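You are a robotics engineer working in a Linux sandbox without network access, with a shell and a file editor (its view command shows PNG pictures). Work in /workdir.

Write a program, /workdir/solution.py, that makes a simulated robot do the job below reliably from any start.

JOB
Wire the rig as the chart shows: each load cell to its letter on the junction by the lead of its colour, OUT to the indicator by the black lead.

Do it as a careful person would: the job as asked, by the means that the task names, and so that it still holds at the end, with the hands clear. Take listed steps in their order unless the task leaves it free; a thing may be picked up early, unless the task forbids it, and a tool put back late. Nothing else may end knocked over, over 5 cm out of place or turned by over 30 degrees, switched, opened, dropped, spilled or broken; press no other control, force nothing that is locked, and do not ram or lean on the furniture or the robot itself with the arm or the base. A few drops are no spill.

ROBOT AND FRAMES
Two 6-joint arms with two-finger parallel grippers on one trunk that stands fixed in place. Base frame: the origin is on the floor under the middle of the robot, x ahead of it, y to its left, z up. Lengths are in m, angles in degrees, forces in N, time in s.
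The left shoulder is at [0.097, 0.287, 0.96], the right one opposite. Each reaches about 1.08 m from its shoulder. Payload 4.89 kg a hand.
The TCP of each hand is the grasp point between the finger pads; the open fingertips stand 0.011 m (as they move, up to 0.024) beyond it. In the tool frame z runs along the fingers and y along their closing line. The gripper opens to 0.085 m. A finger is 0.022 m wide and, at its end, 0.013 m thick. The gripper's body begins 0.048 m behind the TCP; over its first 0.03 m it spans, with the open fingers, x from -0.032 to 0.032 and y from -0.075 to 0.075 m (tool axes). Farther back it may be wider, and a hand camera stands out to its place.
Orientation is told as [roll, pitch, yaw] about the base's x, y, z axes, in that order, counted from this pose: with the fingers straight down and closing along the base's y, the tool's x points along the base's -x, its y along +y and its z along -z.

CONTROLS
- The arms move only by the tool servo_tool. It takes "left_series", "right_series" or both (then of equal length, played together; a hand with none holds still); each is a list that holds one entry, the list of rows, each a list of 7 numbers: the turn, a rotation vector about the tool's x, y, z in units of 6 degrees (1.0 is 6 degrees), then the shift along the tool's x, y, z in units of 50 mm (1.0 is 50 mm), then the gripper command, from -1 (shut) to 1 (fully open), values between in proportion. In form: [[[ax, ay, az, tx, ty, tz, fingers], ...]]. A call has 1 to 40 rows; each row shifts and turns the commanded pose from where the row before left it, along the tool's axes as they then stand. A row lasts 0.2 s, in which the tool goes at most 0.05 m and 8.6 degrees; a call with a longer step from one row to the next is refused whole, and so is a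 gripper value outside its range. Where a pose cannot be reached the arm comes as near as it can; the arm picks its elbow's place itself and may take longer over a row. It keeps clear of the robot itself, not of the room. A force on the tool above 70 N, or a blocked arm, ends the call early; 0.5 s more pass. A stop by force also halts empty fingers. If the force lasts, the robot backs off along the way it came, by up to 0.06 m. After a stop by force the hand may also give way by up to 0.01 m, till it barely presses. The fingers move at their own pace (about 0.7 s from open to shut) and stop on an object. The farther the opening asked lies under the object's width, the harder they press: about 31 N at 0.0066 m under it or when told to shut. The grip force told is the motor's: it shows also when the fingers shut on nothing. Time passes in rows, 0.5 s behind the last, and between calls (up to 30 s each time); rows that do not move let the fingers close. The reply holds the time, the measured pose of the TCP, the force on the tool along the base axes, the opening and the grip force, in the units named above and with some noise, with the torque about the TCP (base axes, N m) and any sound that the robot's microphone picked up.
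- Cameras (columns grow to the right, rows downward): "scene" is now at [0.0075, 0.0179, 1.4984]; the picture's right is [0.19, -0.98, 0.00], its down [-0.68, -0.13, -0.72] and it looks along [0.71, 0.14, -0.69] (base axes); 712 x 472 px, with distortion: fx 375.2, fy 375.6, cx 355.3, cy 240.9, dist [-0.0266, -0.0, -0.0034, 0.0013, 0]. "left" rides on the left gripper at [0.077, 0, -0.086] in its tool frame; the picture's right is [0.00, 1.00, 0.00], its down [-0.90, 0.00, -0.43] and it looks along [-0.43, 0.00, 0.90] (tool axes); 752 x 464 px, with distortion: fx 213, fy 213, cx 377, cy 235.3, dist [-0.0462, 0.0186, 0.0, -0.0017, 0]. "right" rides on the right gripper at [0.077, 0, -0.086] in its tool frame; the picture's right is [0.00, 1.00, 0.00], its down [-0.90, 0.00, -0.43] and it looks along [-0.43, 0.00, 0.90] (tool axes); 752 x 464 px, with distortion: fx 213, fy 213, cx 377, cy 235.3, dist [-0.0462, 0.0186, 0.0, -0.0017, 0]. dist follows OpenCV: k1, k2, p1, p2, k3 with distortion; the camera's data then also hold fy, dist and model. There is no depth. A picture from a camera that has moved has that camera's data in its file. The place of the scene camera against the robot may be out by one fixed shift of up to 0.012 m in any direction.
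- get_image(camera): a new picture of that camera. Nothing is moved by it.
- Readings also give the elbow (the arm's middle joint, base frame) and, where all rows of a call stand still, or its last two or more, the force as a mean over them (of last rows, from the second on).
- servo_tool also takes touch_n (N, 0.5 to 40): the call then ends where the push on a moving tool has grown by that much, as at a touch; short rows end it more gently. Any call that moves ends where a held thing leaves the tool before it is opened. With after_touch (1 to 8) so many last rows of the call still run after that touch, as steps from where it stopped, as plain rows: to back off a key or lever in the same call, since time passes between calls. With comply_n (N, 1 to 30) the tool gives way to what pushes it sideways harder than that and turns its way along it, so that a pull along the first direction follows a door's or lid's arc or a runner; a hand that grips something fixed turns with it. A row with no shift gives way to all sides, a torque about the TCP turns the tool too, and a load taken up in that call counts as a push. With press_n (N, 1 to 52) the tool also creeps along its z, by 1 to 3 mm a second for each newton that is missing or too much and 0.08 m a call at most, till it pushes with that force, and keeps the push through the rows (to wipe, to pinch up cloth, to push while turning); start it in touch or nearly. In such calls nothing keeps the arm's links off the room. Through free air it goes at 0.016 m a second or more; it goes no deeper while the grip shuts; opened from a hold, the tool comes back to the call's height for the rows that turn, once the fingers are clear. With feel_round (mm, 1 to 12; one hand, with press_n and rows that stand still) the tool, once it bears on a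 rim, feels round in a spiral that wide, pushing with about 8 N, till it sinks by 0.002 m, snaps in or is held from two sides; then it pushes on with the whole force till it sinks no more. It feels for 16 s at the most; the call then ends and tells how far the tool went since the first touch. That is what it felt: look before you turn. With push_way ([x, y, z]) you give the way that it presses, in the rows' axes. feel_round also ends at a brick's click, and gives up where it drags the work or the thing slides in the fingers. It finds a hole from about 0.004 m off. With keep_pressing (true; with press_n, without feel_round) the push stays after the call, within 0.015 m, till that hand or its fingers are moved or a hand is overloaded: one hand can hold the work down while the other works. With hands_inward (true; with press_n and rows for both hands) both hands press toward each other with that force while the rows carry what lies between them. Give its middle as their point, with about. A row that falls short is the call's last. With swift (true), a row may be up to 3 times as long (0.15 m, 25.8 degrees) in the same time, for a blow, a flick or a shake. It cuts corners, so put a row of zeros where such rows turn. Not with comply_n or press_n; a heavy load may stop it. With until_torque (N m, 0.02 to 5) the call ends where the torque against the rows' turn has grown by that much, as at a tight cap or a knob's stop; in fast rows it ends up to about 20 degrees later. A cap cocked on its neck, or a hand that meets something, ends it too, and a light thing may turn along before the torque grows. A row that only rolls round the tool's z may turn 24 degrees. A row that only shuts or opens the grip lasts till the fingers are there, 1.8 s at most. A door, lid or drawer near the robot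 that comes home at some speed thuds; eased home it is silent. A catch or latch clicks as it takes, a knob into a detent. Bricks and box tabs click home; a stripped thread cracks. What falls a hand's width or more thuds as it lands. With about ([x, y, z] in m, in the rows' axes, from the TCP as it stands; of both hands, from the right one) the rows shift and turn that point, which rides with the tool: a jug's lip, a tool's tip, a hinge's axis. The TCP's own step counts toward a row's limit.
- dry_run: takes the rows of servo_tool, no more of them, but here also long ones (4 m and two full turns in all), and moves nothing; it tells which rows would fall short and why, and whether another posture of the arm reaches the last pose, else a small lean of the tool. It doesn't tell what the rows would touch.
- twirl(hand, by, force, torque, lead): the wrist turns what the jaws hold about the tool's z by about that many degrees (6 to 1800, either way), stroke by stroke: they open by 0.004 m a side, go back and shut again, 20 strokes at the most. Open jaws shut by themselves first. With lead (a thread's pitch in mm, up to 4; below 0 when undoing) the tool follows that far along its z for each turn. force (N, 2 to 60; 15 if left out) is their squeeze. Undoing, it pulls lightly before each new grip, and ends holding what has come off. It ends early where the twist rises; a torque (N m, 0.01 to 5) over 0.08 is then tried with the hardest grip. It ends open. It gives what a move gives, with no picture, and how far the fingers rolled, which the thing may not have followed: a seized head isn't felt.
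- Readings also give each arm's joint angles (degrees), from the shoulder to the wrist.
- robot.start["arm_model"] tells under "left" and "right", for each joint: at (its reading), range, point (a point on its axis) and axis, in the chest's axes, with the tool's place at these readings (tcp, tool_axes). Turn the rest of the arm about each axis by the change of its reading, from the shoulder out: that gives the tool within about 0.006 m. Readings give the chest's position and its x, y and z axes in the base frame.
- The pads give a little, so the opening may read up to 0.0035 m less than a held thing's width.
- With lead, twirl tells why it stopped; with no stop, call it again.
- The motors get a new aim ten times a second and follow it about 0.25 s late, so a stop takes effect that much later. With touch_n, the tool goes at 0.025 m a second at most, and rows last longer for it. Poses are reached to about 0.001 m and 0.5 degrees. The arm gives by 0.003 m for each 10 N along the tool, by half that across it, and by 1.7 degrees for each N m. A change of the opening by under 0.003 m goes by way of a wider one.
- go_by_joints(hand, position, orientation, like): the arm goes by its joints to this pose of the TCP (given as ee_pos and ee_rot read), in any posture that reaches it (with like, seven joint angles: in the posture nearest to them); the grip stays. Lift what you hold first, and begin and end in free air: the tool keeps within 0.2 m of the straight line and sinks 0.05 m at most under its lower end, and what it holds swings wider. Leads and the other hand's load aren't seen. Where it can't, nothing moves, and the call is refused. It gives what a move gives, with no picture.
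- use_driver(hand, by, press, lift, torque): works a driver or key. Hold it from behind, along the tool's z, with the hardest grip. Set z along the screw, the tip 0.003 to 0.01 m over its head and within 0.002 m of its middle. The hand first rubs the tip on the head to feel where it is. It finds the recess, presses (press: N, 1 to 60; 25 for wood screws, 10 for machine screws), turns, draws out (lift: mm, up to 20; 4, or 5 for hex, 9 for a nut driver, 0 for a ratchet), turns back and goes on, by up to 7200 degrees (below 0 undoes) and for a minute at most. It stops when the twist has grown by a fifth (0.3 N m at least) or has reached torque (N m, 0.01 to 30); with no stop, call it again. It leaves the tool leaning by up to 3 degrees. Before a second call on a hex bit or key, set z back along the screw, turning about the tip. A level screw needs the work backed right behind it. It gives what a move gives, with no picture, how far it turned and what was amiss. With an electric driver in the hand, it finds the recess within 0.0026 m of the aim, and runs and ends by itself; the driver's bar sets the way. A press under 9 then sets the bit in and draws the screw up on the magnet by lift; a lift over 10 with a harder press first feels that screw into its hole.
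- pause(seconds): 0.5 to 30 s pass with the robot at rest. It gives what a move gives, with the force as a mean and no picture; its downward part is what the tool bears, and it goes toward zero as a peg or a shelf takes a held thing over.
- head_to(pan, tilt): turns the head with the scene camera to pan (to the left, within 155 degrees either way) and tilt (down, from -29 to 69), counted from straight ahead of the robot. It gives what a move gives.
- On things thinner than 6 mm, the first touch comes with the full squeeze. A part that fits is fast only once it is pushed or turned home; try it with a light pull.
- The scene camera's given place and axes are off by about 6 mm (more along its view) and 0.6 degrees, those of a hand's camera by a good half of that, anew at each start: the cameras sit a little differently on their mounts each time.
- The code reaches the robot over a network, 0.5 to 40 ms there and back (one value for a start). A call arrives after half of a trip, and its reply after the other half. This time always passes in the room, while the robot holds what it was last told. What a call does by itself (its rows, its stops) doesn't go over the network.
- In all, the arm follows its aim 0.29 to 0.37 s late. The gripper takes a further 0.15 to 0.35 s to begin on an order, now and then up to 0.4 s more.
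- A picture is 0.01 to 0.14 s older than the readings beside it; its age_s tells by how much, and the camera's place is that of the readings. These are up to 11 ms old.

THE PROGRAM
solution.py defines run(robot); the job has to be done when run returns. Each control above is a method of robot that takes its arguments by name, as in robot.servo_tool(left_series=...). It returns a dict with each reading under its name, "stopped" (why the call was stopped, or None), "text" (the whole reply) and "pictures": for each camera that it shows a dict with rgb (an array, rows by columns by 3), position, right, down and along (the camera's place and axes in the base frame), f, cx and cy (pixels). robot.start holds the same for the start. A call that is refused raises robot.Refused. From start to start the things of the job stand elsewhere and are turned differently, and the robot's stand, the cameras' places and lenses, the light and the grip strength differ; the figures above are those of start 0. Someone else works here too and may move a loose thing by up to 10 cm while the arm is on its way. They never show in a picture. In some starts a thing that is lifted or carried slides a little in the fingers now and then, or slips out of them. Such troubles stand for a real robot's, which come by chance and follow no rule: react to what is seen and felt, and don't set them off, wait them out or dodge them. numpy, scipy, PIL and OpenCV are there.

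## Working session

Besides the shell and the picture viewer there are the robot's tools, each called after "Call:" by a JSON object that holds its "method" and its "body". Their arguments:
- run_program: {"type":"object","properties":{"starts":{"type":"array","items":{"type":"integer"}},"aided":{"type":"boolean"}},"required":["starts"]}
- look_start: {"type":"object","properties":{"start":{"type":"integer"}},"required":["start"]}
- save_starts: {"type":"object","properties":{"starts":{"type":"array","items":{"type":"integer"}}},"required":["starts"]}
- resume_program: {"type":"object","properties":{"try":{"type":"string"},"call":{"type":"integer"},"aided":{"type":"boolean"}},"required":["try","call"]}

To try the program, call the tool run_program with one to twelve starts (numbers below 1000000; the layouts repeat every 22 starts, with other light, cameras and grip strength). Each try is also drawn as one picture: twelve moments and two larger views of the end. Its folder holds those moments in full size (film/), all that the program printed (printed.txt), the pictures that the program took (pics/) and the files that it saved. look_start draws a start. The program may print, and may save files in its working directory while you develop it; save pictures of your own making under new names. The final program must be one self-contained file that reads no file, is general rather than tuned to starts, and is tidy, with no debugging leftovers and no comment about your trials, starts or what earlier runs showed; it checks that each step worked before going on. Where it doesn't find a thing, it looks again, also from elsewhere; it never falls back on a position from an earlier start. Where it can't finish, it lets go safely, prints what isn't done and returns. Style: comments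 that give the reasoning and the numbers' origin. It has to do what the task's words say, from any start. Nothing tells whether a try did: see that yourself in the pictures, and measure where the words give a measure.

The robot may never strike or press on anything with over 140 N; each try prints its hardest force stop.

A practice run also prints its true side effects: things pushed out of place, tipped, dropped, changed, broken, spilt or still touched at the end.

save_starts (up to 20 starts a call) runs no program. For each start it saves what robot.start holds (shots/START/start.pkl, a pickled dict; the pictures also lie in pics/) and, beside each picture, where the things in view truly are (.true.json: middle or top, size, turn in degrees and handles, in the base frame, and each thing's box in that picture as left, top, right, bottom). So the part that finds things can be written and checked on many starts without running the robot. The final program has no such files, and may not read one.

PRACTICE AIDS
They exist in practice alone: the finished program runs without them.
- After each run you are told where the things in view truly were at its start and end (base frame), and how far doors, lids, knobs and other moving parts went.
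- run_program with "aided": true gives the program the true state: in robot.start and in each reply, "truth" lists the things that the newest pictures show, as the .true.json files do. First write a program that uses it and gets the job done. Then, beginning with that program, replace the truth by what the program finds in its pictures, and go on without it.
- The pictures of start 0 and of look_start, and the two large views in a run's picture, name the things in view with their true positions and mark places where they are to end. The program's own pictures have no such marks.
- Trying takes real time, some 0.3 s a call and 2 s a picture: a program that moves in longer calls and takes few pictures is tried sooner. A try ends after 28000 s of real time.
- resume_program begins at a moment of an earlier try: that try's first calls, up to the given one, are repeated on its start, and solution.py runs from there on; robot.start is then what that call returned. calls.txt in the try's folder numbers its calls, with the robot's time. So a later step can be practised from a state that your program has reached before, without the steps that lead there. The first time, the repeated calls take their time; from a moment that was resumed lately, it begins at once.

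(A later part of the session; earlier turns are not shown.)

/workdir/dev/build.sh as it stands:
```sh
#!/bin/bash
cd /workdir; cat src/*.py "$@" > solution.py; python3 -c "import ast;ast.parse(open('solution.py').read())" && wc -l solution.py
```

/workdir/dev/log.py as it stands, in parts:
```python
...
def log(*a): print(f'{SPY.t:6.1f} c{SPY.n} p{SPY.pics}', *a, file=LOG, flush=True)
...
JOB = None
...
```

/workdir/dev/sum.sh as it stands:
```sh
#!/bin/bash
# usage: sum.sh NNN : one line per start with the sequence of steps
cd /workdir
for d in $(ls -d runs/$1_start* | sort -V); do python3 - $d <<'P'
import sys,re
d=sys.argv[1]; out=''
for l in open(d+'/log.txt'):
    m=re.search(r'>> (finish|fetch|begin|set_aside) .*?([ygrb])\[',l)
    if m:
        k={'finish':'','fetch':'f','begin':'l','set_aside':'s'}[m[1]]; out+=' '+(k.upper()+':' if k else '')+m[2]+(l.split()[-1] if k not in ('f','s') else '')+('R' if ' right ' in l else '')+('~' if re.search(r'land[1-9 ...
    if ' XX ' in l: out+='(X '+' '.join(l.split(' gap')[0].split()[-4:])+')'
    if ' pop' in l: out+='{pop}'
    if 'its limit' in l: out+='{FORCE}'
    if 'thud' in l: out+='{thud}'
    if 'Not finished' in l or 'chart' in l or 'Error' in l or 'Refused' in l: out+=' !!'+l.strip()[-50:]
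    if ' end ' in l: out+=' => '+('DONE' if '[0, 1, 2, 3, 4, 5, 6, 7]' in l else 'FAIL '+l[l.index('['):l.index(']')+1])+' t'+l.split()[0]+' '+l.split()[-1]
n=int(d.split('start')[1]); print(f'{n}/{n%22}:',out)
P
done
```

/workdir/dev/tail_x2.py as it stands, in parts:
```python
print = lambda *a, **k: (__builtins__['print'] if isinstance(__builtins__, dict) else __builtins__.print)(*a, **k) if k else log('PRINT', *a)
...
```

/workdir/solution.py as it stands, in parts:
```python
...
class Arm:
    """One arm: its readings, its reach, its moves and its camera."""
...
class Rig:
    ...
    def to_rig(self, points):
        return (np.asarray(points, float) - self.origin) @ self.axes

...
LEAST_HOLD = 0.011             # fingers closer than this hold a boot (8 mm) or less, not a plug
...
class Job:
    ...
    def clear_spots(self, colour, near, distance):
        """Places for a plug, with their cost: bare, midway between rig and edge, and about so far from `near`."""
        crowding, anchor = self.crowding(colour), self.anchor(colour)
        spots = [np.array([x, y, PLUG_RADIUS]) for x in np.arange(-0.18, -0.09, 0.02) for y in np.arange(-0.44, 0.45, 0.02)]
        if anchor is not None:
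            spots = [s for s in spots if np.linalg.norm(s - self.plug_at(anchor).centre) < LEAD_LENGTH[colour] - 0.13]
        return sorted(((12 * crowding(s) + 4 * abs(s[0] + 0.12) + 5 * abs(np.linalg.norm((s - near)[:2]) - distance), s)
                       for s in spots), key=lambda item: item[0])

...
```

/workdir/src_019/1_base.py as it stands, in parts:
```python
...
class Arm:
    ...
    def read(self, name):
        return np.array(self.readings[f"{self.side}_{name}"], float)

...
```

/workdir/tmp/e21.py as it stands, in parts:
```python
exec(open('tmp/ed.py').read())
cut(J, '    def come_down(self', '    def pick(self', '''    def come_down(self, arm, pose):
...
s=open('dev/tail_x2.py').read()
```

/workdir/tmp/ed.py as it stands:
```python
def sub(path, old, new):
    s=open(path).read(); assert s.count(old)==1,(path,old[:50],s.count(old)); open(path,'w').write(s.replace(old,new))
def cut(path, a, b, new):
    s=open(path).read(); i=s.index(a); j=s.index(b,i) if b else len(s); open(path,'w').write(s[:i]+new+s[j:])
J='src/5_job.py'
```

Call:
{"method": "run_program", "body": {"starts": [200,201,202,204,208,209,211,213,214,215,216,218]}}

```text
start 200: the program ran to its end; ended at 648 s after 361 calls; force stops 0; side effects: none; picture: runs/021_start200/film.png
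truly, at the start (base frame, m): red lead middle [0.702, 0.347, 0.743]; red plug middle [0.663, 0.47, 0.748], turned 6.0 degrees; red plug middle [0.715, 0.475, 0.748], turned 6.0 degrees; black lead middle [0.74, 0.261, 0.744]; black plug middle [0.758, 0.383, 0.748], turned 163.0 degrees; black plug middle [0.808, 0.366, 0.748], turned 159.0 degrees; yellow lead middle [0.675, -0.033, 0.743]; yellow plug middle [0.66, 0.109, 0.748], turned -16.0 degrees; yellow plug middle [0.709, 0.094, 0.748], turned -17.0 degrees; green lead middle [0.869, -0.15, 0.743]; green plug middle [0.811, -0.044, 0.748], turned -144.0 degrees; green plug middle [0.853, -0.013, 0.748], turned 36.0 degrees
truly, at the end (base frame, m): red lead middle [0.762, 0.188, 0.76]; red plug middle [0.88, 0.28, 0.78], turned 89.0 degrees; red plug middle [0.88, 0.093, 0.78], turned 102.0 degrees; black lead middle [0.762, 0.001, 0.76]; black plug middle [0.88, 0.049, 0.78], turned -88.0 degrees; black plug middle [0.88, -0.055, 0.78], turned 87.0 degrees; yellow lead middle [0.769, 0.313, 0.764]; yellow plug middle [0.88, 0.181, 0.779], turned -94.0 degrees; yellow plug middle [0.88, 0.45, 0.78], turned 83.0 degrees; green lead middle [0.766, 0.271, 0.761]; green plug middle [0.88, 0.365, 0.78], turned 88.0 degrees; green plug middle [0.88, 0.137, 0.78], turned -40.0 degrees; yellow duster middle [0.765, -0.497, 0.765]

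start 201: the program ran to its end; ended at 750 s after 420 calls; force stops 0; side effects: none; picture: runs/021_start201/film.png
truly, at the start (base frame, m): red lead middle [0.683, 0.251, 0.743]; red plug middle [0.656, 0.373, 0.748], turned -6.0 degrees; red plug middle [0.707, 0.367, 0.748], turned -6.0 degrees; black lead middle [0.741, 0.362, 0.743]; black plug middle [0.728, 0.488, 0.748], turned -34.0 degrees; black plug middle [0.771, 0.459, 0.748], turned -34.0 degrees; yellow lead middle [0.737, 0.078, 0.743]; yellow plug middle [0.713, 0.21, 0.748], turned 7.0 degrees; yellow plug middle [0.764, 0.217, 0.748], turned 7.0 degrees; green lead middle [0.852, -0.044, 0.743]; green plug middle [0.788, 0.065, 0.748], turned -150.0 degrees; green plug middle [0.833, 0.092, 0.748], turned 30.0 degrees
truly, at the end (base frame, m): red lead middle [0.768, 0.226, 0.759]; red plug middle [0.879, 0.33, 0.779], turned -81.0 degrees; red plug middle [0.88, 0.143, 0.78], turned 75.0 degrees; black lead middle [0.772, 0.014, 0.759]; black plug middle [0.88, 0.099, 0.78], turned -10.0 degrees; black plug middle [0.88, -0.004, 0.78], turned 85.0 degrees; yellow lead middle [0.768, 0.358, 0.762]; yellow plug middle [0.88, 0.231, 0.78], turned -90.0 degrees; yellow plug middle [0.88, 0.5, 0.78], turned -89.0 degrees; green lead middle [0.764, 0.317, 0.76]; green plug middle [0.879, 0.415, 0.779], turned 85.0 degrees; green plug middle [0.88, 0.187, 0.78], turned 91.0 degrees; knurled weight top middle [0.3, 0.835, 0.768], turned 90.0 degrees; yellow duster middle [0.765, -0.447, 0.765]

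start 202: the program ran to its end; ended at 656 s after 361 calls; force stops 0; side effects: none; picture: runs/021_start202/film.png
truly, at the start (base frame, m): red lead middle [0.718, 0.228, 0.745]; red plug middle [0.659, 0.343, 0.748], turned 15.0 degrees; red plug middle [0.709, 0.356, 0.747], turned 14.0 degrees; black lead middle [0.749, 0.315, 0.743]; black plug middle [0.757, 0.438, 0.748], turned -16.0 degrees; black plug middle [0.807, 0.424, 0.748], turned -15.0 degrees; yellow lead middle [0.729, -0.007, 0.743]; yellow plug middle [0.659, 0.113, 0.748], turned 20.0 degrees; yellow plug middle [0.708, 0.13, 0.748], turned 20.0 degrees; green lead middle [0.829, -0.044, 0.743]; green plug middle [0.796, 0.085, 0.748], turned -179.0 degrees; green plug middle [0.848, 0.088, 0.748], turned 177.0 degrees
truly, at the end (base frame, m): red lead middle [0.762, 0.19, 0.76]; red plug middle [0.88, 0.28, 0.78], turned -70.0 degrees; red plug middle [0.88, 0.093, 0.78], turned -100.0 degrees; black lead middle [0.762, 0.0, 0.76]; black plug middle [0.88, 0.049, 0.78], turned 88.0 degrees; black plug middle [0.88, -0.055, 0.78], turned 100.0 degrees; yellow lead middle [0.762, 0.316, 0.758]; yellow plug middle [0.88, 0.45, 0.78], turned -87.0 degrees; yellow plug middle [0.88, 0.181, 0.78], turned 92.0 degrees; green lead middle [0.762, 0.252, 0.759]; green plug middle [0.88, 0.365, 0.78], turned 111.0 degrees; green plug middle [0.88, 0.137, 0.78], turned 71.0 degrees; yellow duster middle [0.765, -0.497, 0.765]

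start 204: the program ran to its end; ended at 652 s after 363 calls; force stops 0; side effects: none; picture: runs/021_start204/film.png
truly, at the start (base frame, m): red lead middle [0.694, 0.248, 0.743]; red plug middle [0.674, 0.376, 0.748], turned -3.0 degrees; red plug middle [0.726, 0.373, 0.748], turned -3.0 degrees; black lead middle [0.761, 0.135, 0.743]; black plug middle [0.812, 0.248, 0.748], turned -37.0 degrees; black plug middle [0.854, 0.217, 0.748], turned -36.0 degrees; yellow lead middle [0.756, -0.149, 0.744]; yellow plug middle [0.659, -0.049, 0.748], turned 33.0 degrees; yellow plug middle [0.702, -0.021, 0.747], turned 33.0 degrees; green lead middle [0.842, -0.146, 0.764]; green plug middle [0.792, -0.054, 0.747], turned -163.0 degrees; green plug middle [0.838, -0.04, 0.748], turned 16.0 degrees
truly, at the end (base frame, m): red lead middle [0.762, 0.141, 0.76]; red plug middle [0.88, 0.23, 0.78], turned 85.0 degrees; red plug middle [0.88, 0.043, 0.78], turned 94.0 degrees; black lead middle [0.762, -0.049, 0.759]; black plug middle [0.88, -0.001, 0.78], turned 85.0 degrees; black plug middle [0.88, -0.105, 0.78], turned 87.0 degrees; yellow lead middle [0.764, 0.263, 0.759]; yellow plug middle [0.88, 0.131, 0.78], turned 89.0 degrees; yellow plug middle [0.88, 0.4, 0.78], turned -91.0 degrees; green lead middle [0.782, 0.181, 0.764]; green plug middle [0.879, 0.087, 0.781], turned 89.0 degrees; green plug middle [0.88, 0.315, 0.78], turned -85.0 degrees; yellow duster middle [0.765, -0.547, 0.765]

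start 208: the program ran to its end; ended at 938 s after 500 calls; force stops 0; side effects: none; picture: runs/021_start208/film.png
truly, at the start (base frame, m): red lead middle [0.716, 0.262, 0.743]; red plug middle [0.665, 0.38, 0.748], turned 12.0 degrees; red plug middle [0.715, 0.391, 0.748], turned 12.0 degrees; black lead middle [0.841, 0.269, 0.743]; black plug middle [0.827, 0.392, 0.748], turned -5.0 degrees; black plug middle [0.878, 0.387, 0.748], turned -5.0 degrees; yellow lead middle [0.746, -0.07, 0.745]; yellow plug middle [0.677, 0.051, 0.748], turned 19.0 degrees; yellow plug middle [0.724, 0.066, 0.748], turned 17.0 degrees; green lead middle [0.778, -0.087, 0.744]; green plug middle [0.828, 0.037, 0.748], turned -32.0 degrees; green plug middle [0.872, 0.008, 0.748], turned -34.0 degrees
truly, at the end (base frame, m): red lead middle [0.763, 0.199, 0.761]; red plug middle [0.88, 0.28, 0.78], turned 86.0 degrees; red plug middle [0.88, 0.093, 0.78], turned 88.0 degrees; black lead middle [0.762, 0.0, 0.759]; black plug middle [0.88, 0.049, 0.78], turned 40.0 degrees; black plug middle [0.88, -0.055, 0.781], turned 104.0 degrees; yellow lead middle [0.766, 0.308, 0.761]; yellow plug middle [0.88, 0.181, 0.78], turned -91.0 degrees; yellow plug middle [0.88, 0.45, 0.78], turned -87.0 degrees; green lead middle [0.769, 0.237, 0.759]; green plug middle [0.88, 0.365, 0.78], turned -92.0 degrees; green plug middle [0.88, 0.137, 0.78], turned -90.0 degrees; yellow duster middle [0.765, -0.497, 0.765]

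start 209: the program ran to its end; ended at 720 s after 406 calls; force stops 0; side effects: none; picture: runs/021_start209/film.png
truly, at the start (base frame, m): red lead middle [0.7, 0.405, 0.743]; red plug middle [0.669, 0.53, 0.748], turned 2.0 degrees; red plug middle [0.721, 0.532, 0.748], turned 2.0 degrees; black lead middle [0.845, 0.342, 0.743]; black plug middle [0.834, 0.465, 0.748], turned -7.0 degrees; black plug middle [0.885, 0.459, 0.748], turned -6.0 degrees; yellow lead middle [0.675, 0.083, 0.743]; yellow plug middle [0.684, 0.226, 0.748], turned -35.0 degrees; yellow plug middle [0.726, 0.196, 0.748], turned -35.0 degrees; green lead middle [0.859, 0.106, 0.743]; green plug middle [0.812, 0.227, 0.748], turned -164.0 degrees; green plug middle [0.862, 0.242, 0.748], turned 16.0 degrees; yellow duster middle [0.765, -0.397, 0.765]
truly, at the end (base frame, m): red lead middle [0.762, 0.289, 0.762]; red plug middle [0.88, 0.38, 0.78], turned 67.0 degrees; red plug middle [0.88, 0.193, 0.78], turned 95.0 degrees; black lead middle [0.762, 0.102, 0.76]; black plug middle [0.88, 0.149, 0.78], turned 90.0 degrees; black plug middle [0.88, 0.045, 0.78], turned 90.0 degrees; yellow lead middle [0.779, 0.411, 0.771]; yellow plug middle [0.88, 0.281, 0.78], turned -90.0 degrees; yellow plug middle [0.88, 0.55, 0.78], turned 83.0 degrees; green lead middle [0.762, 0.354, 0.758]; green plug middle [0.88, 0.465, 0.78], turned 87.0 degrees; green plug middle [0.88, 0.237, 0.78], turned 100.0 degrees; knurled weight top middle [0.3, 0.885, 0.768], turned 90.0 degrees

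start 211: the program ran to its end; ended at 648 s after 361 calls; force stops 0; side effects: none; picture: runs/021_start211/film.png
truly, at the start (base frame, m): red lead middle [0.806, 0.403, 0.743]; red plug middle [0.79, 0.504, 0.748], turned 31.0 degrees; red plug middle [0.834, 0.531, 0.748], turned 31.0 degrees; black lead middle [0.87, 0.311, 0.743]; black plug middle [0.837, 0.415, 0.748], turned 26.0 degrees; black plug middle [0.883, 0.438, 0.748], turned 26.0 degrees; yellow lead middle [0.709, -0.023, 0.743]; yellow plug middle [0.673, 0.111, 0.748], turned 4.0 degrees; yellow plug middle [0.725, 0.115, 0.748], turned 5.0 degrees; green lead middle [0.85, -0.064, 0.743]; green plug middle [0.784, 0.045, 0.748], turned -149.0 degrees; green plug middle [0.828, 0.072, 0.748], turned 31.0 degrees; yellow duster middle [0.765, -0.497, 0.765]
truly, at the end (base frame, m): red lead middle [0.772, 0.215, 0.762]; red plug middle [0.88, 0.28, 0.78], turned -90.0 degrees; red plug middle [0.88, 0.093, 0.78], turned 96.0 degrees; black lead middle [0.771, 0.03, 0.759]; black plug middle [0.88, 0.049, 0.78], turned 103.0 degrees; black plug middle [0.88, -0.055, 0.78], turned -47.0 degrees; yellow lead middle [0.77, 0.305, 0.761]; yellow plug middle [0.88, 0.181, 0.78], turned -90.0 degrees; yellow plug middle [0.88, 0.45, 0.78], turned -64.0 degrees; green lead middle [0.763, 0.262, 0.759]; green plug middle [0.88, 0.365, 0.78], turned -96.0 degrees; green plug middle [0.88, 0.137, 0.78], turned 4.0 degrees; yellow duster middle [0.765, -0.497, 0.765]

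start 213: the program ran to its end; ended at 656 s after 361 calls; force stops 0; side effects: none; picture: runs/021_start213/film.png
truly, at the start (base frame, m): red lead middle [0.702, 0.236, 0.743]; red plug middle [0.66, 0.353, 0.748], turned 16.0 degrees; red plug middle [0.709, 0.367, 0.748], turned 16.0 degrees; black lead middle [0.823, 0.247, 0.743]; black plug middle [0.775, 0.361, 0.748], turned 11.0 degrees; black plug middle [0.826, 0.371, 0.748], turned 11.0 degrees; yellow lead middle [0.778, -0.12, 0.743]; yellow plug middle [0.692, -0.011, 0.748], turned 27.0 degrees; yellow plug middle [0.739, 0.013, 0.748], turned 28.0 degrees; green lead middle [0.767, 0.025, 0.744]; green plug middle [0.74, 0.153, 0.748], turned -179.0 degrees; green plug middle [0.792, 0.155, 0.748], turned 6.0 degrees
truly, at the end (base frame, m): red lead middle [0.763, 0.195, 0.76]; red plug middle [0.88, 0.28, 0.78], turned 98.0 degrees; red plug middle [0.88, 0.093, 0.78], turned 84.0 degrees; black lead middle [0.762, 0.001, 0.759]; black plug middle [0.88, 0.049, 0.78], turned 88.0 degrees; black plug middle [0.88, -0.055, 0.78], turned 86.0 degrees; yellow lead middle [0.762, 0.315, 0.759]; yellow plug middle [0.88, 0.45, 0.78], turned -96.0 degrees; yellow plug middle [0.88, 0.181, 0.78], turned -88.0 degrees; green lead middle [0.761, 0.251, 0.757]; green plug middle [0.88, 0.365, 0.78], turned -111.0 degrees; green plug middle [0.88, 0.137, 0.78], turned -78.0 degrees; yellow duster middle [0.765, -0.497, 0.765]

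start 214: the program ran to its end; ended at 643 s after 364 calls; force stops 0; side effects: none; picture: runs/021_start214/film.png
truly, at the start (base frame, m): red lead middle [0.772, 0.368, 0.745]; red plug middle [0.775, 0.492, 0.748], turned -8.0 degrees; red plug middle [0.827, 0.485, 0.748], turned -8.0 degrees; black lead middle [0.72, 0.294, 0.743]; black plug middle [0.753, 0.413, 0.748], turned -27.0 degrees; black plug middle [0.8, 0.389, 0.748], turned -27.0 degrees; yellow lead middle [0.713, -0.04, 0.744]; yellow plug middle [0.676, 0.092, 0.748], turned 7.0 degrees; yellow plug middle [0.725, 0.099, 0.748], turned 1.0 degrees; green lead middle [0.76, -0.05, 0.745]; green plug middle [0.799, 0.079, 0.747], turned 154.0 degrees; green plug middle [0.844, 0.052, 0.747], turned 157.0 degrees
truly, at the end (base frame, m): red lead middle [0.764, 0.196, 0.76]; red plug middle [0.88, 0.28, 0.78], turned -94.0 degrees; red plug middle [0.88, 0.093, 0.78], turned 86.0 degrees; black lead middle [0.762, 0.0, 0.76]; black plug middle [0.88, 0.049, 0.78], turned 90.0 degrees; black plug middle [0.88, -0.055, 0.78], turned 91.0 degrees; yellow lead middle [0.763, 0.314, 0.76]; yellow plug middle [0.88, 0.45, 0.78], turned -90.0 degrees; yellow plug middle [0.88, 0.181, 0.78], turned 92.0 degrees; green lead middle [0.762, 0.252, 0.759]; green plug middle [0.88, 0.365, 0.78], turned 81.0 degrees; green plug middle [0.88, 0.137, 0.78], turned 86.0 degrees; yellow duster middle [0.765, -0.497, 0.765]

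start 215: the program ran to its end; ended at 1019 s after 555 calls; force stops 0; side effects: none; picture: runs/021_start215/film.png
truly, at the start (base frame, m): red lead middle [0.79, 0.417, 0.743]; red plug middle [0.79, 0.546, 0.748], turned -12.0 degrees; red plug middle [0.841, 0.535, 0.748], turned -12.0 degrees; black lead middle [0.788, 0.255, 0.743]; black plug middle [0.774, 0.35, 0.748], turned -18.0 degrees; black plug middle [0.824, 0.334, 0.748], turned -18.0 degrees; yellow lead middle [0.753, 0.007, 0.743]; yellow plug middle [0.672, 0.12, 0.748], turned 25.0 degrees; yellow plug middle [0.719, 0.142, 0.748], turned 25.0 degrees; green lead middle [0.854, 0.084, 0.743]; green plug middle [0.794, 0.192, 0.748], turned -148.0 degrees; green plug middle [0.838, 0.22, 0.748], turned 34.0 degrees
truly, at the end (base frame, m): red lead middle [0.762, 0.239, 0.759]; red plug middle [0.88, 0.33, 0.78], turned 101.0 degrees; red plug middle [0.88, 0.143, 0.78], turned 90.0 degrees; black lead middle [0.791, 0.027, 0.758]; black plug middle [0.88, 0.099, 0.78], turned -89.0 degrees; black plug middle [0.88, -0.005, 0.78], turned -81.0 degrees; yellow lead middle [0.772, 0.369, 0.77]; yellow plug middle [0.88, 0.231, 0.78], turned -88.0 degrees; yellow plug middle [0.88, 0.5, 0.78], turned 87.0 degrees; green lead middle [0.762, 0.31, 0.758]; green plug middle [0.88, 0.415, 0.78], turned 85.0 degrees; green plug middle [0.88, 0.187, 0.78], turned 69.0 degrees; knurled weight top middle [0.3, 0.835, 0.768], turned 90.0 degrees; yellow duster middle [0.765, -0.447, 0.765]

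start 216: the program ran to its end; ended at 643 s after 364 calls; force stops 0; side effects: none; picture: runs/021_start216/film.png
truly, at the start (base frame, m): red lead middle [0.785, 0.374, 0.744]; red plug middle [0.716, 0.48, 0.748], turned -160.0 degrees; red plug middle [0.762, 0.503, 0.748], turned -159.0 degrees; black lead middle [0.816, 0.315, 0.743]; black plug middle [0.804, 0.437, 0.748], turned -3.0 degrees; black plug middle [0.856, 0.433, 0.748], turned -4.0 degrees; yellow lead middle [0.697, -0.158, 0.743]; yellow plug middle [0.676, -0.021, 0.748], turned -2.0 degrees; yellow plug middle [0.728, -0.023, 0.748], turned -2.0 degrees; green lead middle [0.819, -0.036, 0.743]; green plug middle [0.752, 0.08, 0.748], turned -161.0 degrees; green plug middle [0.801, 0.097, 0.748], turned 20.0 degrees
truly, at the end (base frame, m): red lead middle [0.762, 0.188, 0.759]; red plug middle [0.88, 0.28, 0.78], turned 90.0 degrees; red plug middle [0.88, 0.093, 0.78], turned 83.0 degrees; black lead middle [0.762, 0.0, 0.759]; black plug middle [0.88, 0.049, 0.78], turned 87.0 degrees; black plug middle [0.88, -0.055, 0.78], turned 87.0 degrees; yellow lead middle [0.762, 0.316, 0.758]; yellow plug middle [0.88, 0.45, 0.78], turned -92.0 degrees; yellow plug middle [0.88, 0.181, 0.78], turned -11.0 degrees; green lead middle [0.761, 0.252, 0.759]; green plug middle [0.879, 0.365, 0.779], turned -83.0 degrees; green plug middle [0.88, 0.137, 0.78], turned 94.0 degrees; yellow duster middle [0.765, -0.497, 0.765]

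start 218: the program ran to its end; ended at 660 s after 362 calls; force stops 0; side effects: none; picture: runs/021_start218/film.png
truly, at the start (base frame, m): red lead middle [0.772, 0.398, 0.743]; red plug middle [0.763, 0.505, 0.748], turned 21.0 degrees; red plug middle [0.812, 0.523, 0.748], turned 21.0 degrees; black lead middle [0.818, 0.31, 0.743]; black plug middle [0.799, 0.432, 0.748], turned -3.0 degrees; black plug middle [0.851, 0.429, 0.748], turned -3.0 degrees; yellow lead middle [0.819, -0.118, 0.743]; yellow plug middle [0.796, 0.019, 0.748], turned -172.0 degrees; yellow plug middle [0.847, 0.018, 0.748], turned -1.0 degrees; green lead middle [0.795, 0.033, 0.743]; green plug middle [0.818, 0.164, 0.748], turned 157.0 degrees; green plug middle [0.866, 0.146, 0.748], turned 158.0 degrees
truly, at the end (base frame, m): red lead middle [0.772, 0.216, 0.763]; red plug middle [0.88, 0.28, 0.78], turned 101.0 degrees; red plug middle [0.88, 0.093, 0.78], turned 97.0 degrees; black lead middle [0.762, 0.001, 0.759]; black plug middle [0.88, 0.049, 0.78], turned 87.0 degrees; black plug middle [0.88, -0.055, 0.78], turned 86.0 degrees; yellow lead middle [0.762, 0.317, 0.759]; yellow plug middle [0.88, 0.45, 0.78], turned -87.0 degrees; yellow plug middle [0.88, 0.181, 0.781], turned 106.0 degrees; green lead middle [0.771, 0.253, 0.764]; green plug middle [0.88, 0.137, 0.78], turned -94.0 degrees; green plug middle [0.88, 0.365, 0.78], turned 90.0 degrees; yellow duster middle [0.765, -0.497, 0.765]
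```

```bash
cd /workdir && dev/sum.sh 021; cp -r src src_021; for s in 208 215; do echo == $s; grep -E ">>|XX|PRINT|thud|pop|lay_down|seat" runs/021_start$s/log.txt | cut -c1-170; done
```

```text
200/2:  S:r S:b L:y0 y3 L:g1 g4 L:r2 r5 L:b6 b7 => DONE t648.3 1534s
201/3:  S:r S:b L:y0 y0(X in the fingers' way) L:y3{pop} y3 L:g1 g4 L:r2 r5 L:b6 b7 => DONE t749.7 1858s
202/4:  S:r S:b L:y0 y3 L:g1 g4 L:r2 r5 L:b6 b7 => DONE t655.9 1545s
204/6:  S:r S:b L:y0 y3 L:g1~ g4 L:r2 r5 L:b6 b7 => DONE t652.5 1547s
208/10:  S:r S:b L:y0 y3 L:g1~(X did not go in) L:g1 L:g1{pop} L:g1{pop} g4 L:r2 r5 L:b6 b7 => DONE t938.4 2289s
209/11:  S:r S:b L:g1 g4 L:y0~(X on the plug alone) L:y0(X in the fingers' way) L:y0~ y3 L:r2 r5 L:b6 b7 => DONE t719.9 1677s
211/13:  S:r S:b L:y0 y3 L:g1 g4 L:r2 r5 L:b6 b7 => DONE t648.1 1544s
213/15:  S:r S:b L:g1 g1 L:y0 y0 L:r2 r5 L:b6 b7 => DONE t656.3 1557s
214/16:  S:r S:b L:y0 y3 L:g1 g4 L:r2 r5 L:b6 b7 => DONE t643.3 1514s
215/17:  S:r S:b L:g1 L:g4{pop} g4 L:y0(X did not go in) L:y0 y0 L:r2 r5 L:b6 L:b6{pop} L:b6{pop} b7 => DONE t1018.8 2504s
216/18:  S:r S:b L:y0 y3 L:g1 g4 L:r2 r5 L:b6 b7 => DONE t643.0 1573s
218/20:  S:r S:b L:g1 g1 L:y0 y3 L:r2 r5 L:b6 b7 => DONE t659.5 1598s
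== 208
  69.9 c47 p15 >> set_aside G(r[-229,101,8 h101 r-0 s0.69] left grip(-3.9,19.4 l10) c0.03 land0) 2
 138.5 c79 p20 >> set_aside G(b[-68,112,8 h83 r-0 s0.58] left grip(-3.9,19.4 l10) c0.03 land0) 6
 206.9 c112 p25 >> begin G(y[-169,-214,8 h105 r0 s0.65] left grip(-3.9,19.4 l10) c0.03 land0) 0
 278.7 c146 p31 >> finish G(y[-117,-182,8 h285 r-0 s0.69] left grip(-3.9,19.4 l10) c0.03 land0) 3
 318.1 c174 p37 >> begin G(g[-47,-257,8 h342 r-0 s0.67] left grip(0.0,18.7 l10) c1.32 land12) 1
 398.1 c209 p39 lay_down ->  slid -12.5
 398.1 c209 p39 XX begin the plug did not go in gap 15.5 at [-103.   20.   27.]
 398.1 c209 p39 PRINT The green lead: the plug did not go in; looking again.
 414.4 c223 p43 >> begin G(g[-157,-173,8 h311 r0 s0.60] left grip(-3.9,19.4 l10) c0.03 land0) 1
 482.1 c256 p49 >> begin G(g[-15,85,40 h0 r0 s1.00] left grip(-3.9,14.7 l10) c0.25 land0) 1
 493.9 c262 p49    ! servo_tool pop  [-0.2, 0.4, -0.8]
 586.8 c313 p62    seat 3 -1.8
 586.8 c313 p62 >> begin G(g[-15,85,40 h0 r0 s1.00] left grip(-3.9,14.7 l10) c0.25 land0) 1
 606.0 c320 p62    ! servo_tool pop  [0.5, 0.6, 0.4]
 667.4 c346 p67 >> finish G(g[-138,-274,8 h298 r-0 s0.65] left grip(-3.9,19.4 l10) c0.03 land0) 4
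 707.1 c374 p73 >> begin G(r[-107,632,8 h82 r-0 s0.82] left grip(-3.9,19.4 l10) c0.03 land0) 2
 781.5 c408 p79 >> finish G(r[-157,-209,8 h296 r-0 s0.68] left grip(-3.9,19.4 l10) c0.03 land0) 5
 819.3 c436 p85 >> begin G(b[-61,633,8 h72 r-0 s0.62] left grip(-3.9,19.4 l10) c0.03 land0) 6
 896.0 c471 p91 >> finish G(b[-131,-412,8 h304 r-0 s0.39] left grip(-3.8,21.7 l20) c0.34 land0) 7
 935.7 c499 p97 PRINT All eight plugs are seen to be home.
== 215
  69.9 c47 p15 >> set_aside G(r[-105,215,8 h78 r-0 s0.72] left grip(-3.9,19.4 l10) c0.03 land0) 2
 135.3 c79 p20 >> set_aside G(b[-123,188,8 h53 r0 s0.55] left grip(-3.9,19.4 l10) c0.03 land0) 6
 201.2 c111 p25 >> begin G(g[-101,-138,8 h123 r-0 s0.61] left grip(-3.9,19.4 l10) c0.03 land0) 1
 275.9 c145 p31 >> begin G(g[-15,-143,40 h0 r0 s1.00] left grip(-3.9,14.7 l10) c0.25 land0) 4
 288.2 c151 p31    ! servo_tool pop  [0.0, 1.1, 0.2]
 343.3 c177 p36 >> finish G(g[-115,-132,8 h326 r-0 s0.63] left grip(-3.9,19.4 l10) c0.03 land0) 4
 379.7 c205 p42    seat 1 1.5
 379.7 c205 p42    seat 4 1.5
 379.7 c205 p42 >> begin G(y[-175,-188,8 h114 r0 s0.65] left grip(-3.9,19.4 l10) c0.03 land0) 0
 451.3 c238 p44 lay_down ->  slid -1.7
 451.3 c238 p44 XX begin the plug did not go in gap 16.0 at [-108.  100.   28.]
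 451.3 c238 p44 PRINT The yellow lead: the plug did not go in; looking again.
 467.8 c252 p48 >> begin G(y[-191,-166,8 h280 r-0 s0.61] left grip(-3.9,19.4 l10) c0.03 land0) 0
 542.9 c286 p54    seat 1 1.5
 542.9 c286 p54    seat 4 1.2
 542.9 c286 p54 >> finish G(y[-115,157,8 h70 r0 s0.70] left grip(-3.9,19.4 l10) c0.03 land0) 0
 585.0 c314 p60    seat 1 1.2
 585.0 c314 p60 >> begin G(r[-104,629,8 h80 r0 s0.78] left grip(-3.9,19.4 l10) c0.03 land0) 2
 661.6 c348 p66    seat 1 2.0
 661.6 c348 p66 >> finish G(r[-135,-200,8 h316 r0 s0.68] left grip(-3.9,19.4 l10) c0.03 land0) 5
 701.7 c376 p72    seat 1 1.7
 701.7 c376 p72 >> begin G(b[-103,480,8 h44 r-0 s0.55] left grip(-3.9,19.4 l10) c0.03 land0) 6
 775.5 c411 p78    seat 1 1.2
 808.1 c436 p86    seat 4 1.2
 808.1 c436 p86    seat 6 1.5
 808.1 c436 p86 >> begin G(b[-15,-231,40 h0 r0 s1.00] left grip(-3.9,14.7 l10) c0.25 land0) 6
 826.7 c443 p86    ! servo_tool pop  [0.5, -0.3, 0.2]
 878.4 c469 p91    seat 1 1.5
 878.4 c469 p91    seat 4 1.2
 878.4 c469 p91    seat 6 1.2
 910.8 c494 p99    seat 0 -1.3
 910.8 c494 p99    seat 6 1.5
 910.8 c494 p99 >> begin G(b[-15,-231,40 h0 r0 s1.00] left grip(-3.9,14.7 l10) c0.25 land0) 6
 927.6 c501 p99    ! servo_tool pop  [1.0, -0.4, 0.5]
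 977.3 c526 p104    seat 0 1.2
 977.3 c526 p104    seat 1 1.2
 977.3 c526 p104    seat 6 1.2
 977.3 c526 p104 >> finish G(b[-128,-338,8 h301 r0 s0.43] left grip(-3.8,21.7 l20) c0.34 land0) 7
1016.0 c554 p110    seat 6 1.5
1016.0 c554 p110    seat 7 1.7
1016.0 c554 p110 PRINT All eight plugs are seen to be home.
```

```bash
cd /workdir && grep -E "survey|   lay" runs/021_start208/log.txt | sed -n 8,18p | cut -c1-250; grep -E "survey|   lay" runs/021_start215/log.txt | tail -9 | cut -c1-200; python3 dev/shots.py 021_start208:4,5,6,7,8,9 021_start215:10,11,12,13,14,15
```

```text
 318.1 c174 p37 survey ->   g[-61,-235,8 h5 r0 s0.68] g[-47,-257,8 h342 r-0 s0.67] r[-107,632,8 h82 r-0 s0.82] r[-157,248,8 h266 r-0 s0.67] b[-63,632,8 h76 r-0 s0.62] b[-119,267,8 h267 r0 s0.52] F03
 337.3 c185 p38    lay [-0.12 -0.22] [-0.11  0.08]
 414.4 c223 p43 survey ->   g[-111,20,8 h1 r-0 s0.63] g[-157,-173,8 h311 r0 s0.60] r[-107,632,8 h83 r-0 s0.82] r[-157,248,8 h266 r-0 s0.66] b[-63,632,8 h77 r0 s0.62] b[-120,267,8 h265 r0 s0.52] F03
 428.7 c232 p44    lay [-0.12 -0.16] [-0.11  0.08]
 482.1 c256 p49 survey ->   g[-32,-188,8 h308 r-0 s0.68] r[-107,632,8 h82 r-0 s0.81] r[-156,248,8 h266 r0 s0.66] b[-63,632,8 h76 r0 s0.63] b[-119,267,8 h266 r0 s0.54] F013
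 495.2 c263 p49    lay [-0.18 -0.18] [-0.11  0.08]
 553.5 c288 p54 survey ->    r[-107,632,8 h82 r-0 s0.81] r[-157,249,8 h265 r0 s0.68] b[-63,632,8 h77 r-0 s0.63] b[-119,267,8 h267 r-0 s0.55] F013
 586.8 c313 p62 survey ->    r[-107,632,8 h82 r-0 s0.82] r[-158,248,8 h263 r-0 s0.67] b[-63,632,8 h78 r-0 s0.62] b[-120,268,8 h266 r-0 s0.61] F013
 607.3 c321 p62    lay [-0.12 -0.28] [-0.11  0.08]
 667.4 c346 p67 survey ->   g[-138,-274,8 h298 r-0 s0.65] r[-107,632,8 h82 r-0 s0.82] r[-157,248,8 h263 r0 s0.66] b[-63,632,8 h76 r0 s0.64] b[-120,267,8 h266 r0 s0.55] F013
 707.1 c374 p73 survey ->    r[-107,632,8 h82 r-0 s0.82] r[-157,248,8 h265 r-0 s0.68] b[-63,632,8 h77 r0 s0.63] b[-120,267,8 h265 r-0 s0.56] F0134
 714.0 c385 p73    lay [-0.12 -0.44] [-0.11 -0.23]
 775.5 c411 p78 survey ->      F0123456
 808.1 c436 p86 survey ->      F0123456
 828.0 c444 p86    lay [-0.18 -0.42] [-0.11 -0.23]
 878.4 c469 p91 survey ->      F0123456
 910.8 c494 p99 survey ->      F0123456
 928.9 c502 p99    lay [-0.12 -0.38] [-0.11 -0.23]
 977.3 c526 p104 survey ->     b[-128,-338,8 h301 r0 s0.43] F0123456
1016.0 c554 p110 survey ->      F01234567
```

View /workdir/tmp/a.png

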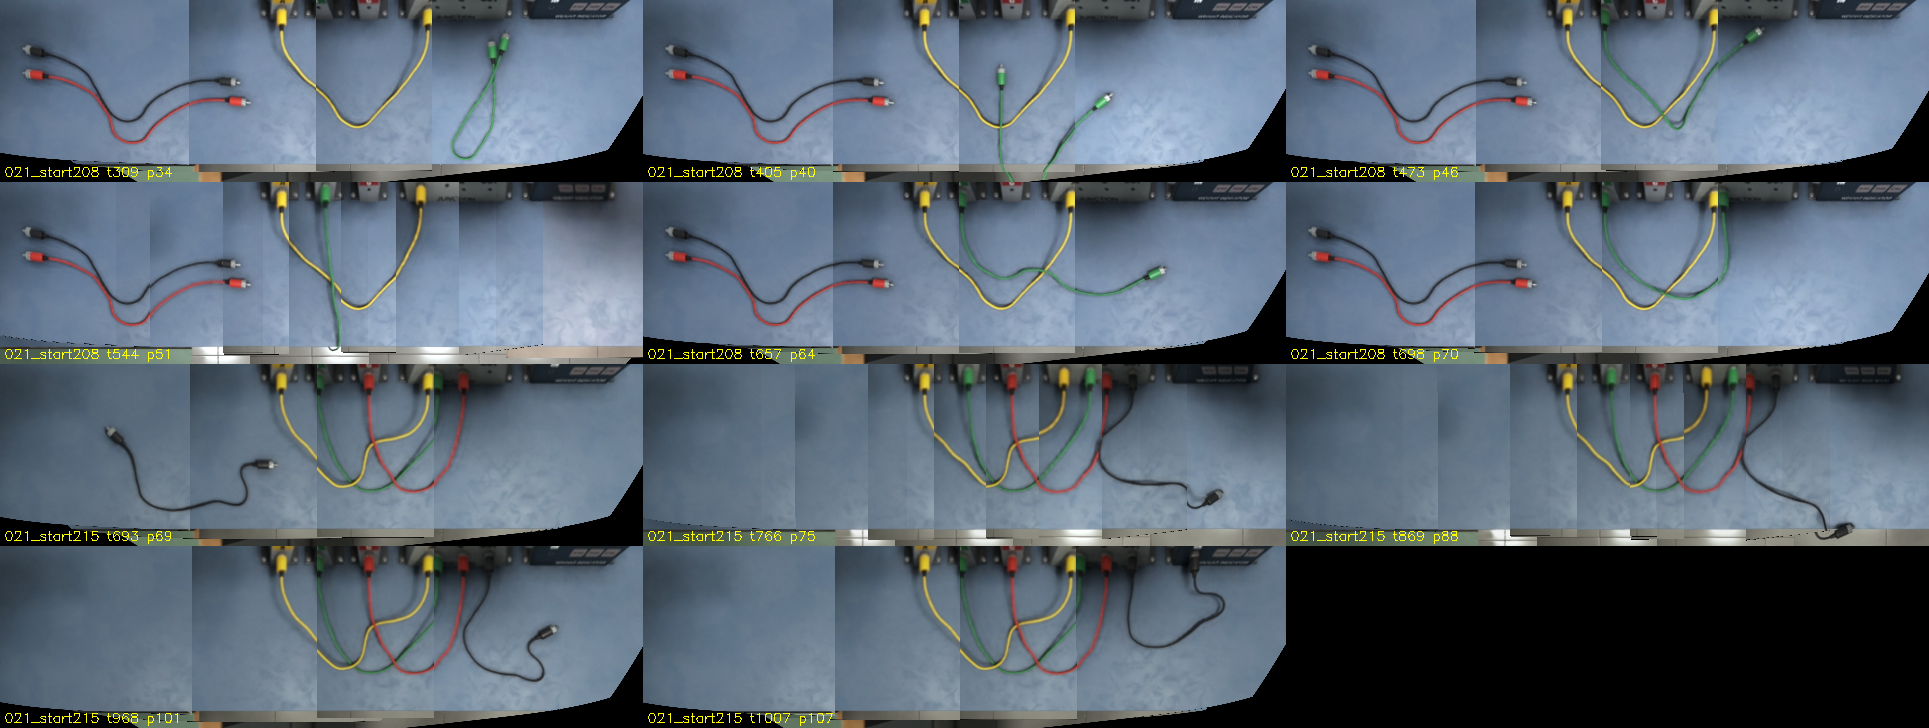

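```bash
cd /workdir && cat tmp/t18.py; cat dev/shots.py
```

```text
import sys; sys.path.insert(0,'dev')
from shots import *
ims=[]
for a in sys.argv[1:]:
    run,n,c,x,y=a.split(':'); rig,shots=load(run); s=next(s for s in shots if s['n']==int(n))
    v=TopView(pic(s),rig,s['arm'],np.array([float(x),float(y)])/1000,np.array([0.085,0.085]),0.0005)
    print(a,[(p.pose.round(3),round(p.score,2)) for p in find_plugs(v,[int(c)])])
    g=lambda l:np.dstack([(l*255).astype(np.uint8)]*3)
    ims.append(np.hstack([v.rgb,g(v.layers[...,int(c)]),g(v.layers[...,4])]))
sheet(ims,2)
import sys,pickle,types; sys.path.insert(0,'/workdir')
import glob
exec(''.join(open(f).read() for f in sorted(glob.glob('/workdir/src/*.py'))))
np.set_printoptions(precision=4, suppress=True, linewidth=200)
def load(run):
    d=pickle.load(open(f'/workdir/runs/{run}/shots.pkl','rb')); rig=Rig(*d['rig'])
    for s in d['shots']:
        s['run']=run; s['rig']=rig; s['mount']=d['mounts'][s['side']]
        s['arm']=types.SimpleNamespace(position=s['pos'],axes=s['axes'],gap=s['gap'],balance=d['balance'][s['side']],mount=s['mount'])
    return rig,d['shots']
def pic(s): return Picture(dict(s['data'],rgb=cv2.imdecode(s['jpg'],1)),s['mount'])
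def mosaic(rig,ss,cell=0.0019):
    pts=rig.to_base(lattice(np.outer(np.arange(0.035,-0.31,-cell),[1,0,0]),np.outer(np.arange(0.70,-0.52,-cell),[0,1,0])+0.006*UP))
    best=np.full(pts.shape[:2],9.); out=np.zeros(pts.shape,np.uint8)
    for s in ss:
        p=pic(s); im=p.sample(pts); dist=np.abs(pts[...,1]-p.position[1])+5*(im.sum(2)==0)
        out[dist<best]=im[dist<best]; best=np.minimum(best,dist)
    cv2.putText(out,f"{ss[0]['run']} t{ss[0]['t']:.0f} p{ss[0]['n']}",(4,out.shape[0]-6),0,0.45,(255,255,0),1)
    return out
def sheet(ims,cols,f='/workdir/tmp/a.png'):
    H=max(i.shape[0] for i in ims);W=max(i.shape[1] for i in ims)
    o=np.zeros((H*((len(ims)+cols-1)//cols),W*cols,3),np.uint8)
    for k,i in enumerate(ims): o[(k//cols)*H:(k//cols)*H+i.shape[0],(k%cols)*W:(k%cols)*W+i.shape[1]]=i
    cv2.imwrite(f,o[...,::-1])
def surveys(shots):
    out=[]
    for a,b in zip([None]+shots,shots):
        if b['tag']=='overview':
            if a and a['tag']=='overview': out[-1].append(b)
            else: out.append([b])
    return out
if __name__=='__main__':
    ims=[]
    for a in sys.argv[1:]:
        run,_,sel=a.partition(':'); rig,shots=load(run); S=surveys(shots)
        ims+=[mosaic(rig,S[i]) for i in (map(int,sel.split(',')) if sel else range(len(S))) if i<len(S)]
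    sheet(ims,3)
```

```bash
cd /workdir && python3 tmp/t18.py 021_start215:78:3:-205:-385 021_start215:85:3:-205:-385 021_start215:86:3:-205:-385 021_start215:104:3:-128:-338
```

```text
021_start215:78:3:-205:-385 []
021_start215:85:3:-205:-385 [(array([ -0.217,  -0.389,   0.008, 323.915,  -0.   ]), np.float64(0.26))]
021_start215:86:3:-205:-385 [(array([ -0.216,  -0.387,   0.008, 304.977,  -0.   ]), np.float64(0.21))]
021_start215:104:3:-128:-338 []
```

View /workdir/tmp/a.png

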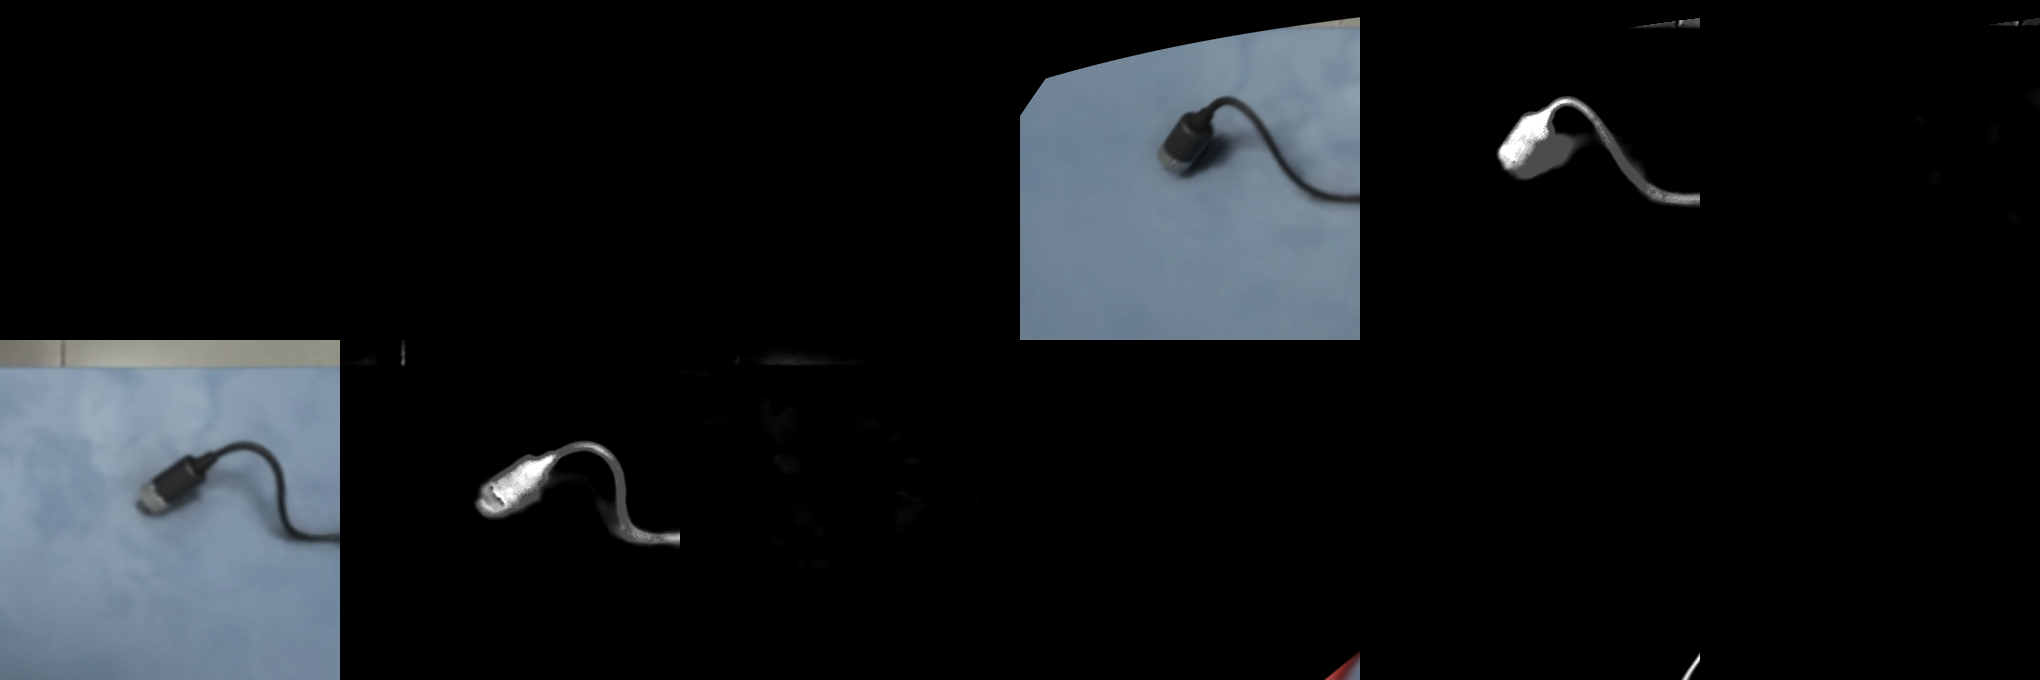

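```bash
cd /workdir && python3 - <<'EOF'
import re,glob,numpy as np
for d in sorted(glob.glob('runs/01[3-9]_start*')+glob.glob('runs/021_start*')):
    try: L=open(d+'/log.txt').read().splitlines()
    except: continue
    out=[]
    prev=None; touched=None
    for l in L:
        m=re.search(r'>> (\w+) .*?([ygrb])\[',l)
        if m: touched=m[2]
        if 'survey ->' in l:
            cur={c:[] for c in 'ygrb'}
            for c,x,y in re.findall(r'([ygrb])\[(-?\d+),(-?\d+)',l): cur[c].append((int(x),int(y)))
            if prev and touched in ('r','b') and float(l.split()[0])<260:
                for c in 'yg':
                    if len(cur[c])==2==len(prev[c]):
                        dd=[min(np.hypot(a[0]-b[0],a[1]-b[1]) for b in prev[c]) for a in cur[c]]
                        if max(dd)>12: out.append(f't{l.split()[0]} after {touched}: {c} {prev[c]}->{cur[c]}')
            prev=cur
        m=re.search(r'slid (-?[\d.]+|None)',l)
        if m and (m[1]=='None' or abs(float(m[1]))>5): out.append(f't{l.split()[0]} slid {m[1]}')
        if 'slipped' in l and 'XX' in l: out.append('SLIP '+l.split()[0])
    if out: print(d[5:],'; '.join(out))
EOF
```

```text
014_start67 t92.2 slid None; t188.4 slid -5.5; SLIP 592.3; t629.1 slid 7.3
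014_start69 t110.9 slid None; t330.7 slid None; SLIP 466.8
014_start70 t88.8 slid None; t276.3 slid None
014_start73 t86.4 slid None
014_start75 t92.3 slid None
014_start83 t113.4 slid None; t502.3 slid 9.8
014_start84 t92.7 slid None; SLIP 200.7
014_start85 t86.4 slid None; SLIP 367.1; SLIP 396.4; SLIP 421.0; t727.4 slid 8.5
014_start86 t91.2 slid None; SLIP 415.0
014_start87 t93.6 slid None
014_start94 t94.1 slid None
014_start98 t89.5 slid None; t229.5 slid -11.0
015_start105 t545.4 slid -9.0
015_start107 t304.8 slid 13.8
015_start91 t642.8 slid 5.3
016_start121 t221.2 after b: g [(-61, 360), (-84, -1)]->[(-87, 42), (-52, 361)]
016_start130 t224.5 after b: g [(-114, 26), (-60, 422)]->[(-111, 21), (-72, 390)]
017_start152 t319.8 slid 6.3
017_start162 SLIP 576.0
019_start164 t374.2 slid -9.5
021_start208 t398.1 slid -12.5
021_start209 t438.2 slid 13.8
```

```bash
cd /workdir && python3 - <<'EOF'
exec(open('tmp/ed.py').read())
sub(J,'4 * abs(s[0] + 0.12)','300 * (s[0] + 0.12) ** 2')
EOF
cat > dev/tail_drop.py <<'EOF'
# dev only: lets go mid-carry twice a run, to exercise the recovery
_mv = Arm.move; DROP = {}
def move(self, *poses, **k):
    if not DROP:
        DROP['rng'] = np.random.default_rng(int(abs(self.robot.start['left_ee_pos'][0]) * 1e4) + int(abs(self.robot.start['right_ee_pos'][1]) * 1e4))
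        DROP['n'] = 0; DROP['at'] = set(DROP['rng'].choice(24, 2, replace=False).tolist())
    if poses and self.gap == 0 and self.read('finger_gap') > LEAST_HOLD and k.get('gap') is None:
        pts = [self.position] + [p[0] for p in poses]
        if sum(np.linalg.norm(a - b) for a, b in zip(pts, pts[1:])) > 0.12:
            DROP['n'] += 1
            if DROP['n'] - 1 in DROP['at']:
                i = DROP['rng'].integers(len(poses)); s = DROP['rng'].uniform(0.3, 1)
                prev = (self.position, self.axes) if i == 0 else poses[i - 1]
                _mv(self, *poses[:i], (prev[0] + s * (poses[i][0] - prev[0]), poses[i][1] if s > 0.6 else prev[1]), **k)
                log('DROP at', (JOB.rig.to_rig(self.position) * 1e3).round())
                _mv(self, gap=0.024, still=3); _mv(self, gap=0, still=1)
                return 'slipped'
    return _mv(self, *poses, **k)
Arm.move = move
EOF
sed -i "s/    if 'thud' in l: out+='{thud}'/    if 'thud' in l: out+='{thud}'\n    if 'DROP' in l: out+='{DROP'+l[l.index('['):].strip().replace('.','').replace('  ',' ')+'}'/" dev/sum.sh
dev/build.sh dev/log.py dev/tail_x2.py dev/tail_drop.py; tail -3 solution.py; grep -n "300 \*" solution.py
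```

```text
1296 solution.py
                return 'slipped'
    return _mv(self, *poses, **k)
Arm.move = move
891:        return sorted(((12 * crowding(s) + 300 * (s[0] + 0.12) ** 2 + 5 * abs(np.linalg.norm((s - near)[:2]) - distance), s)
```

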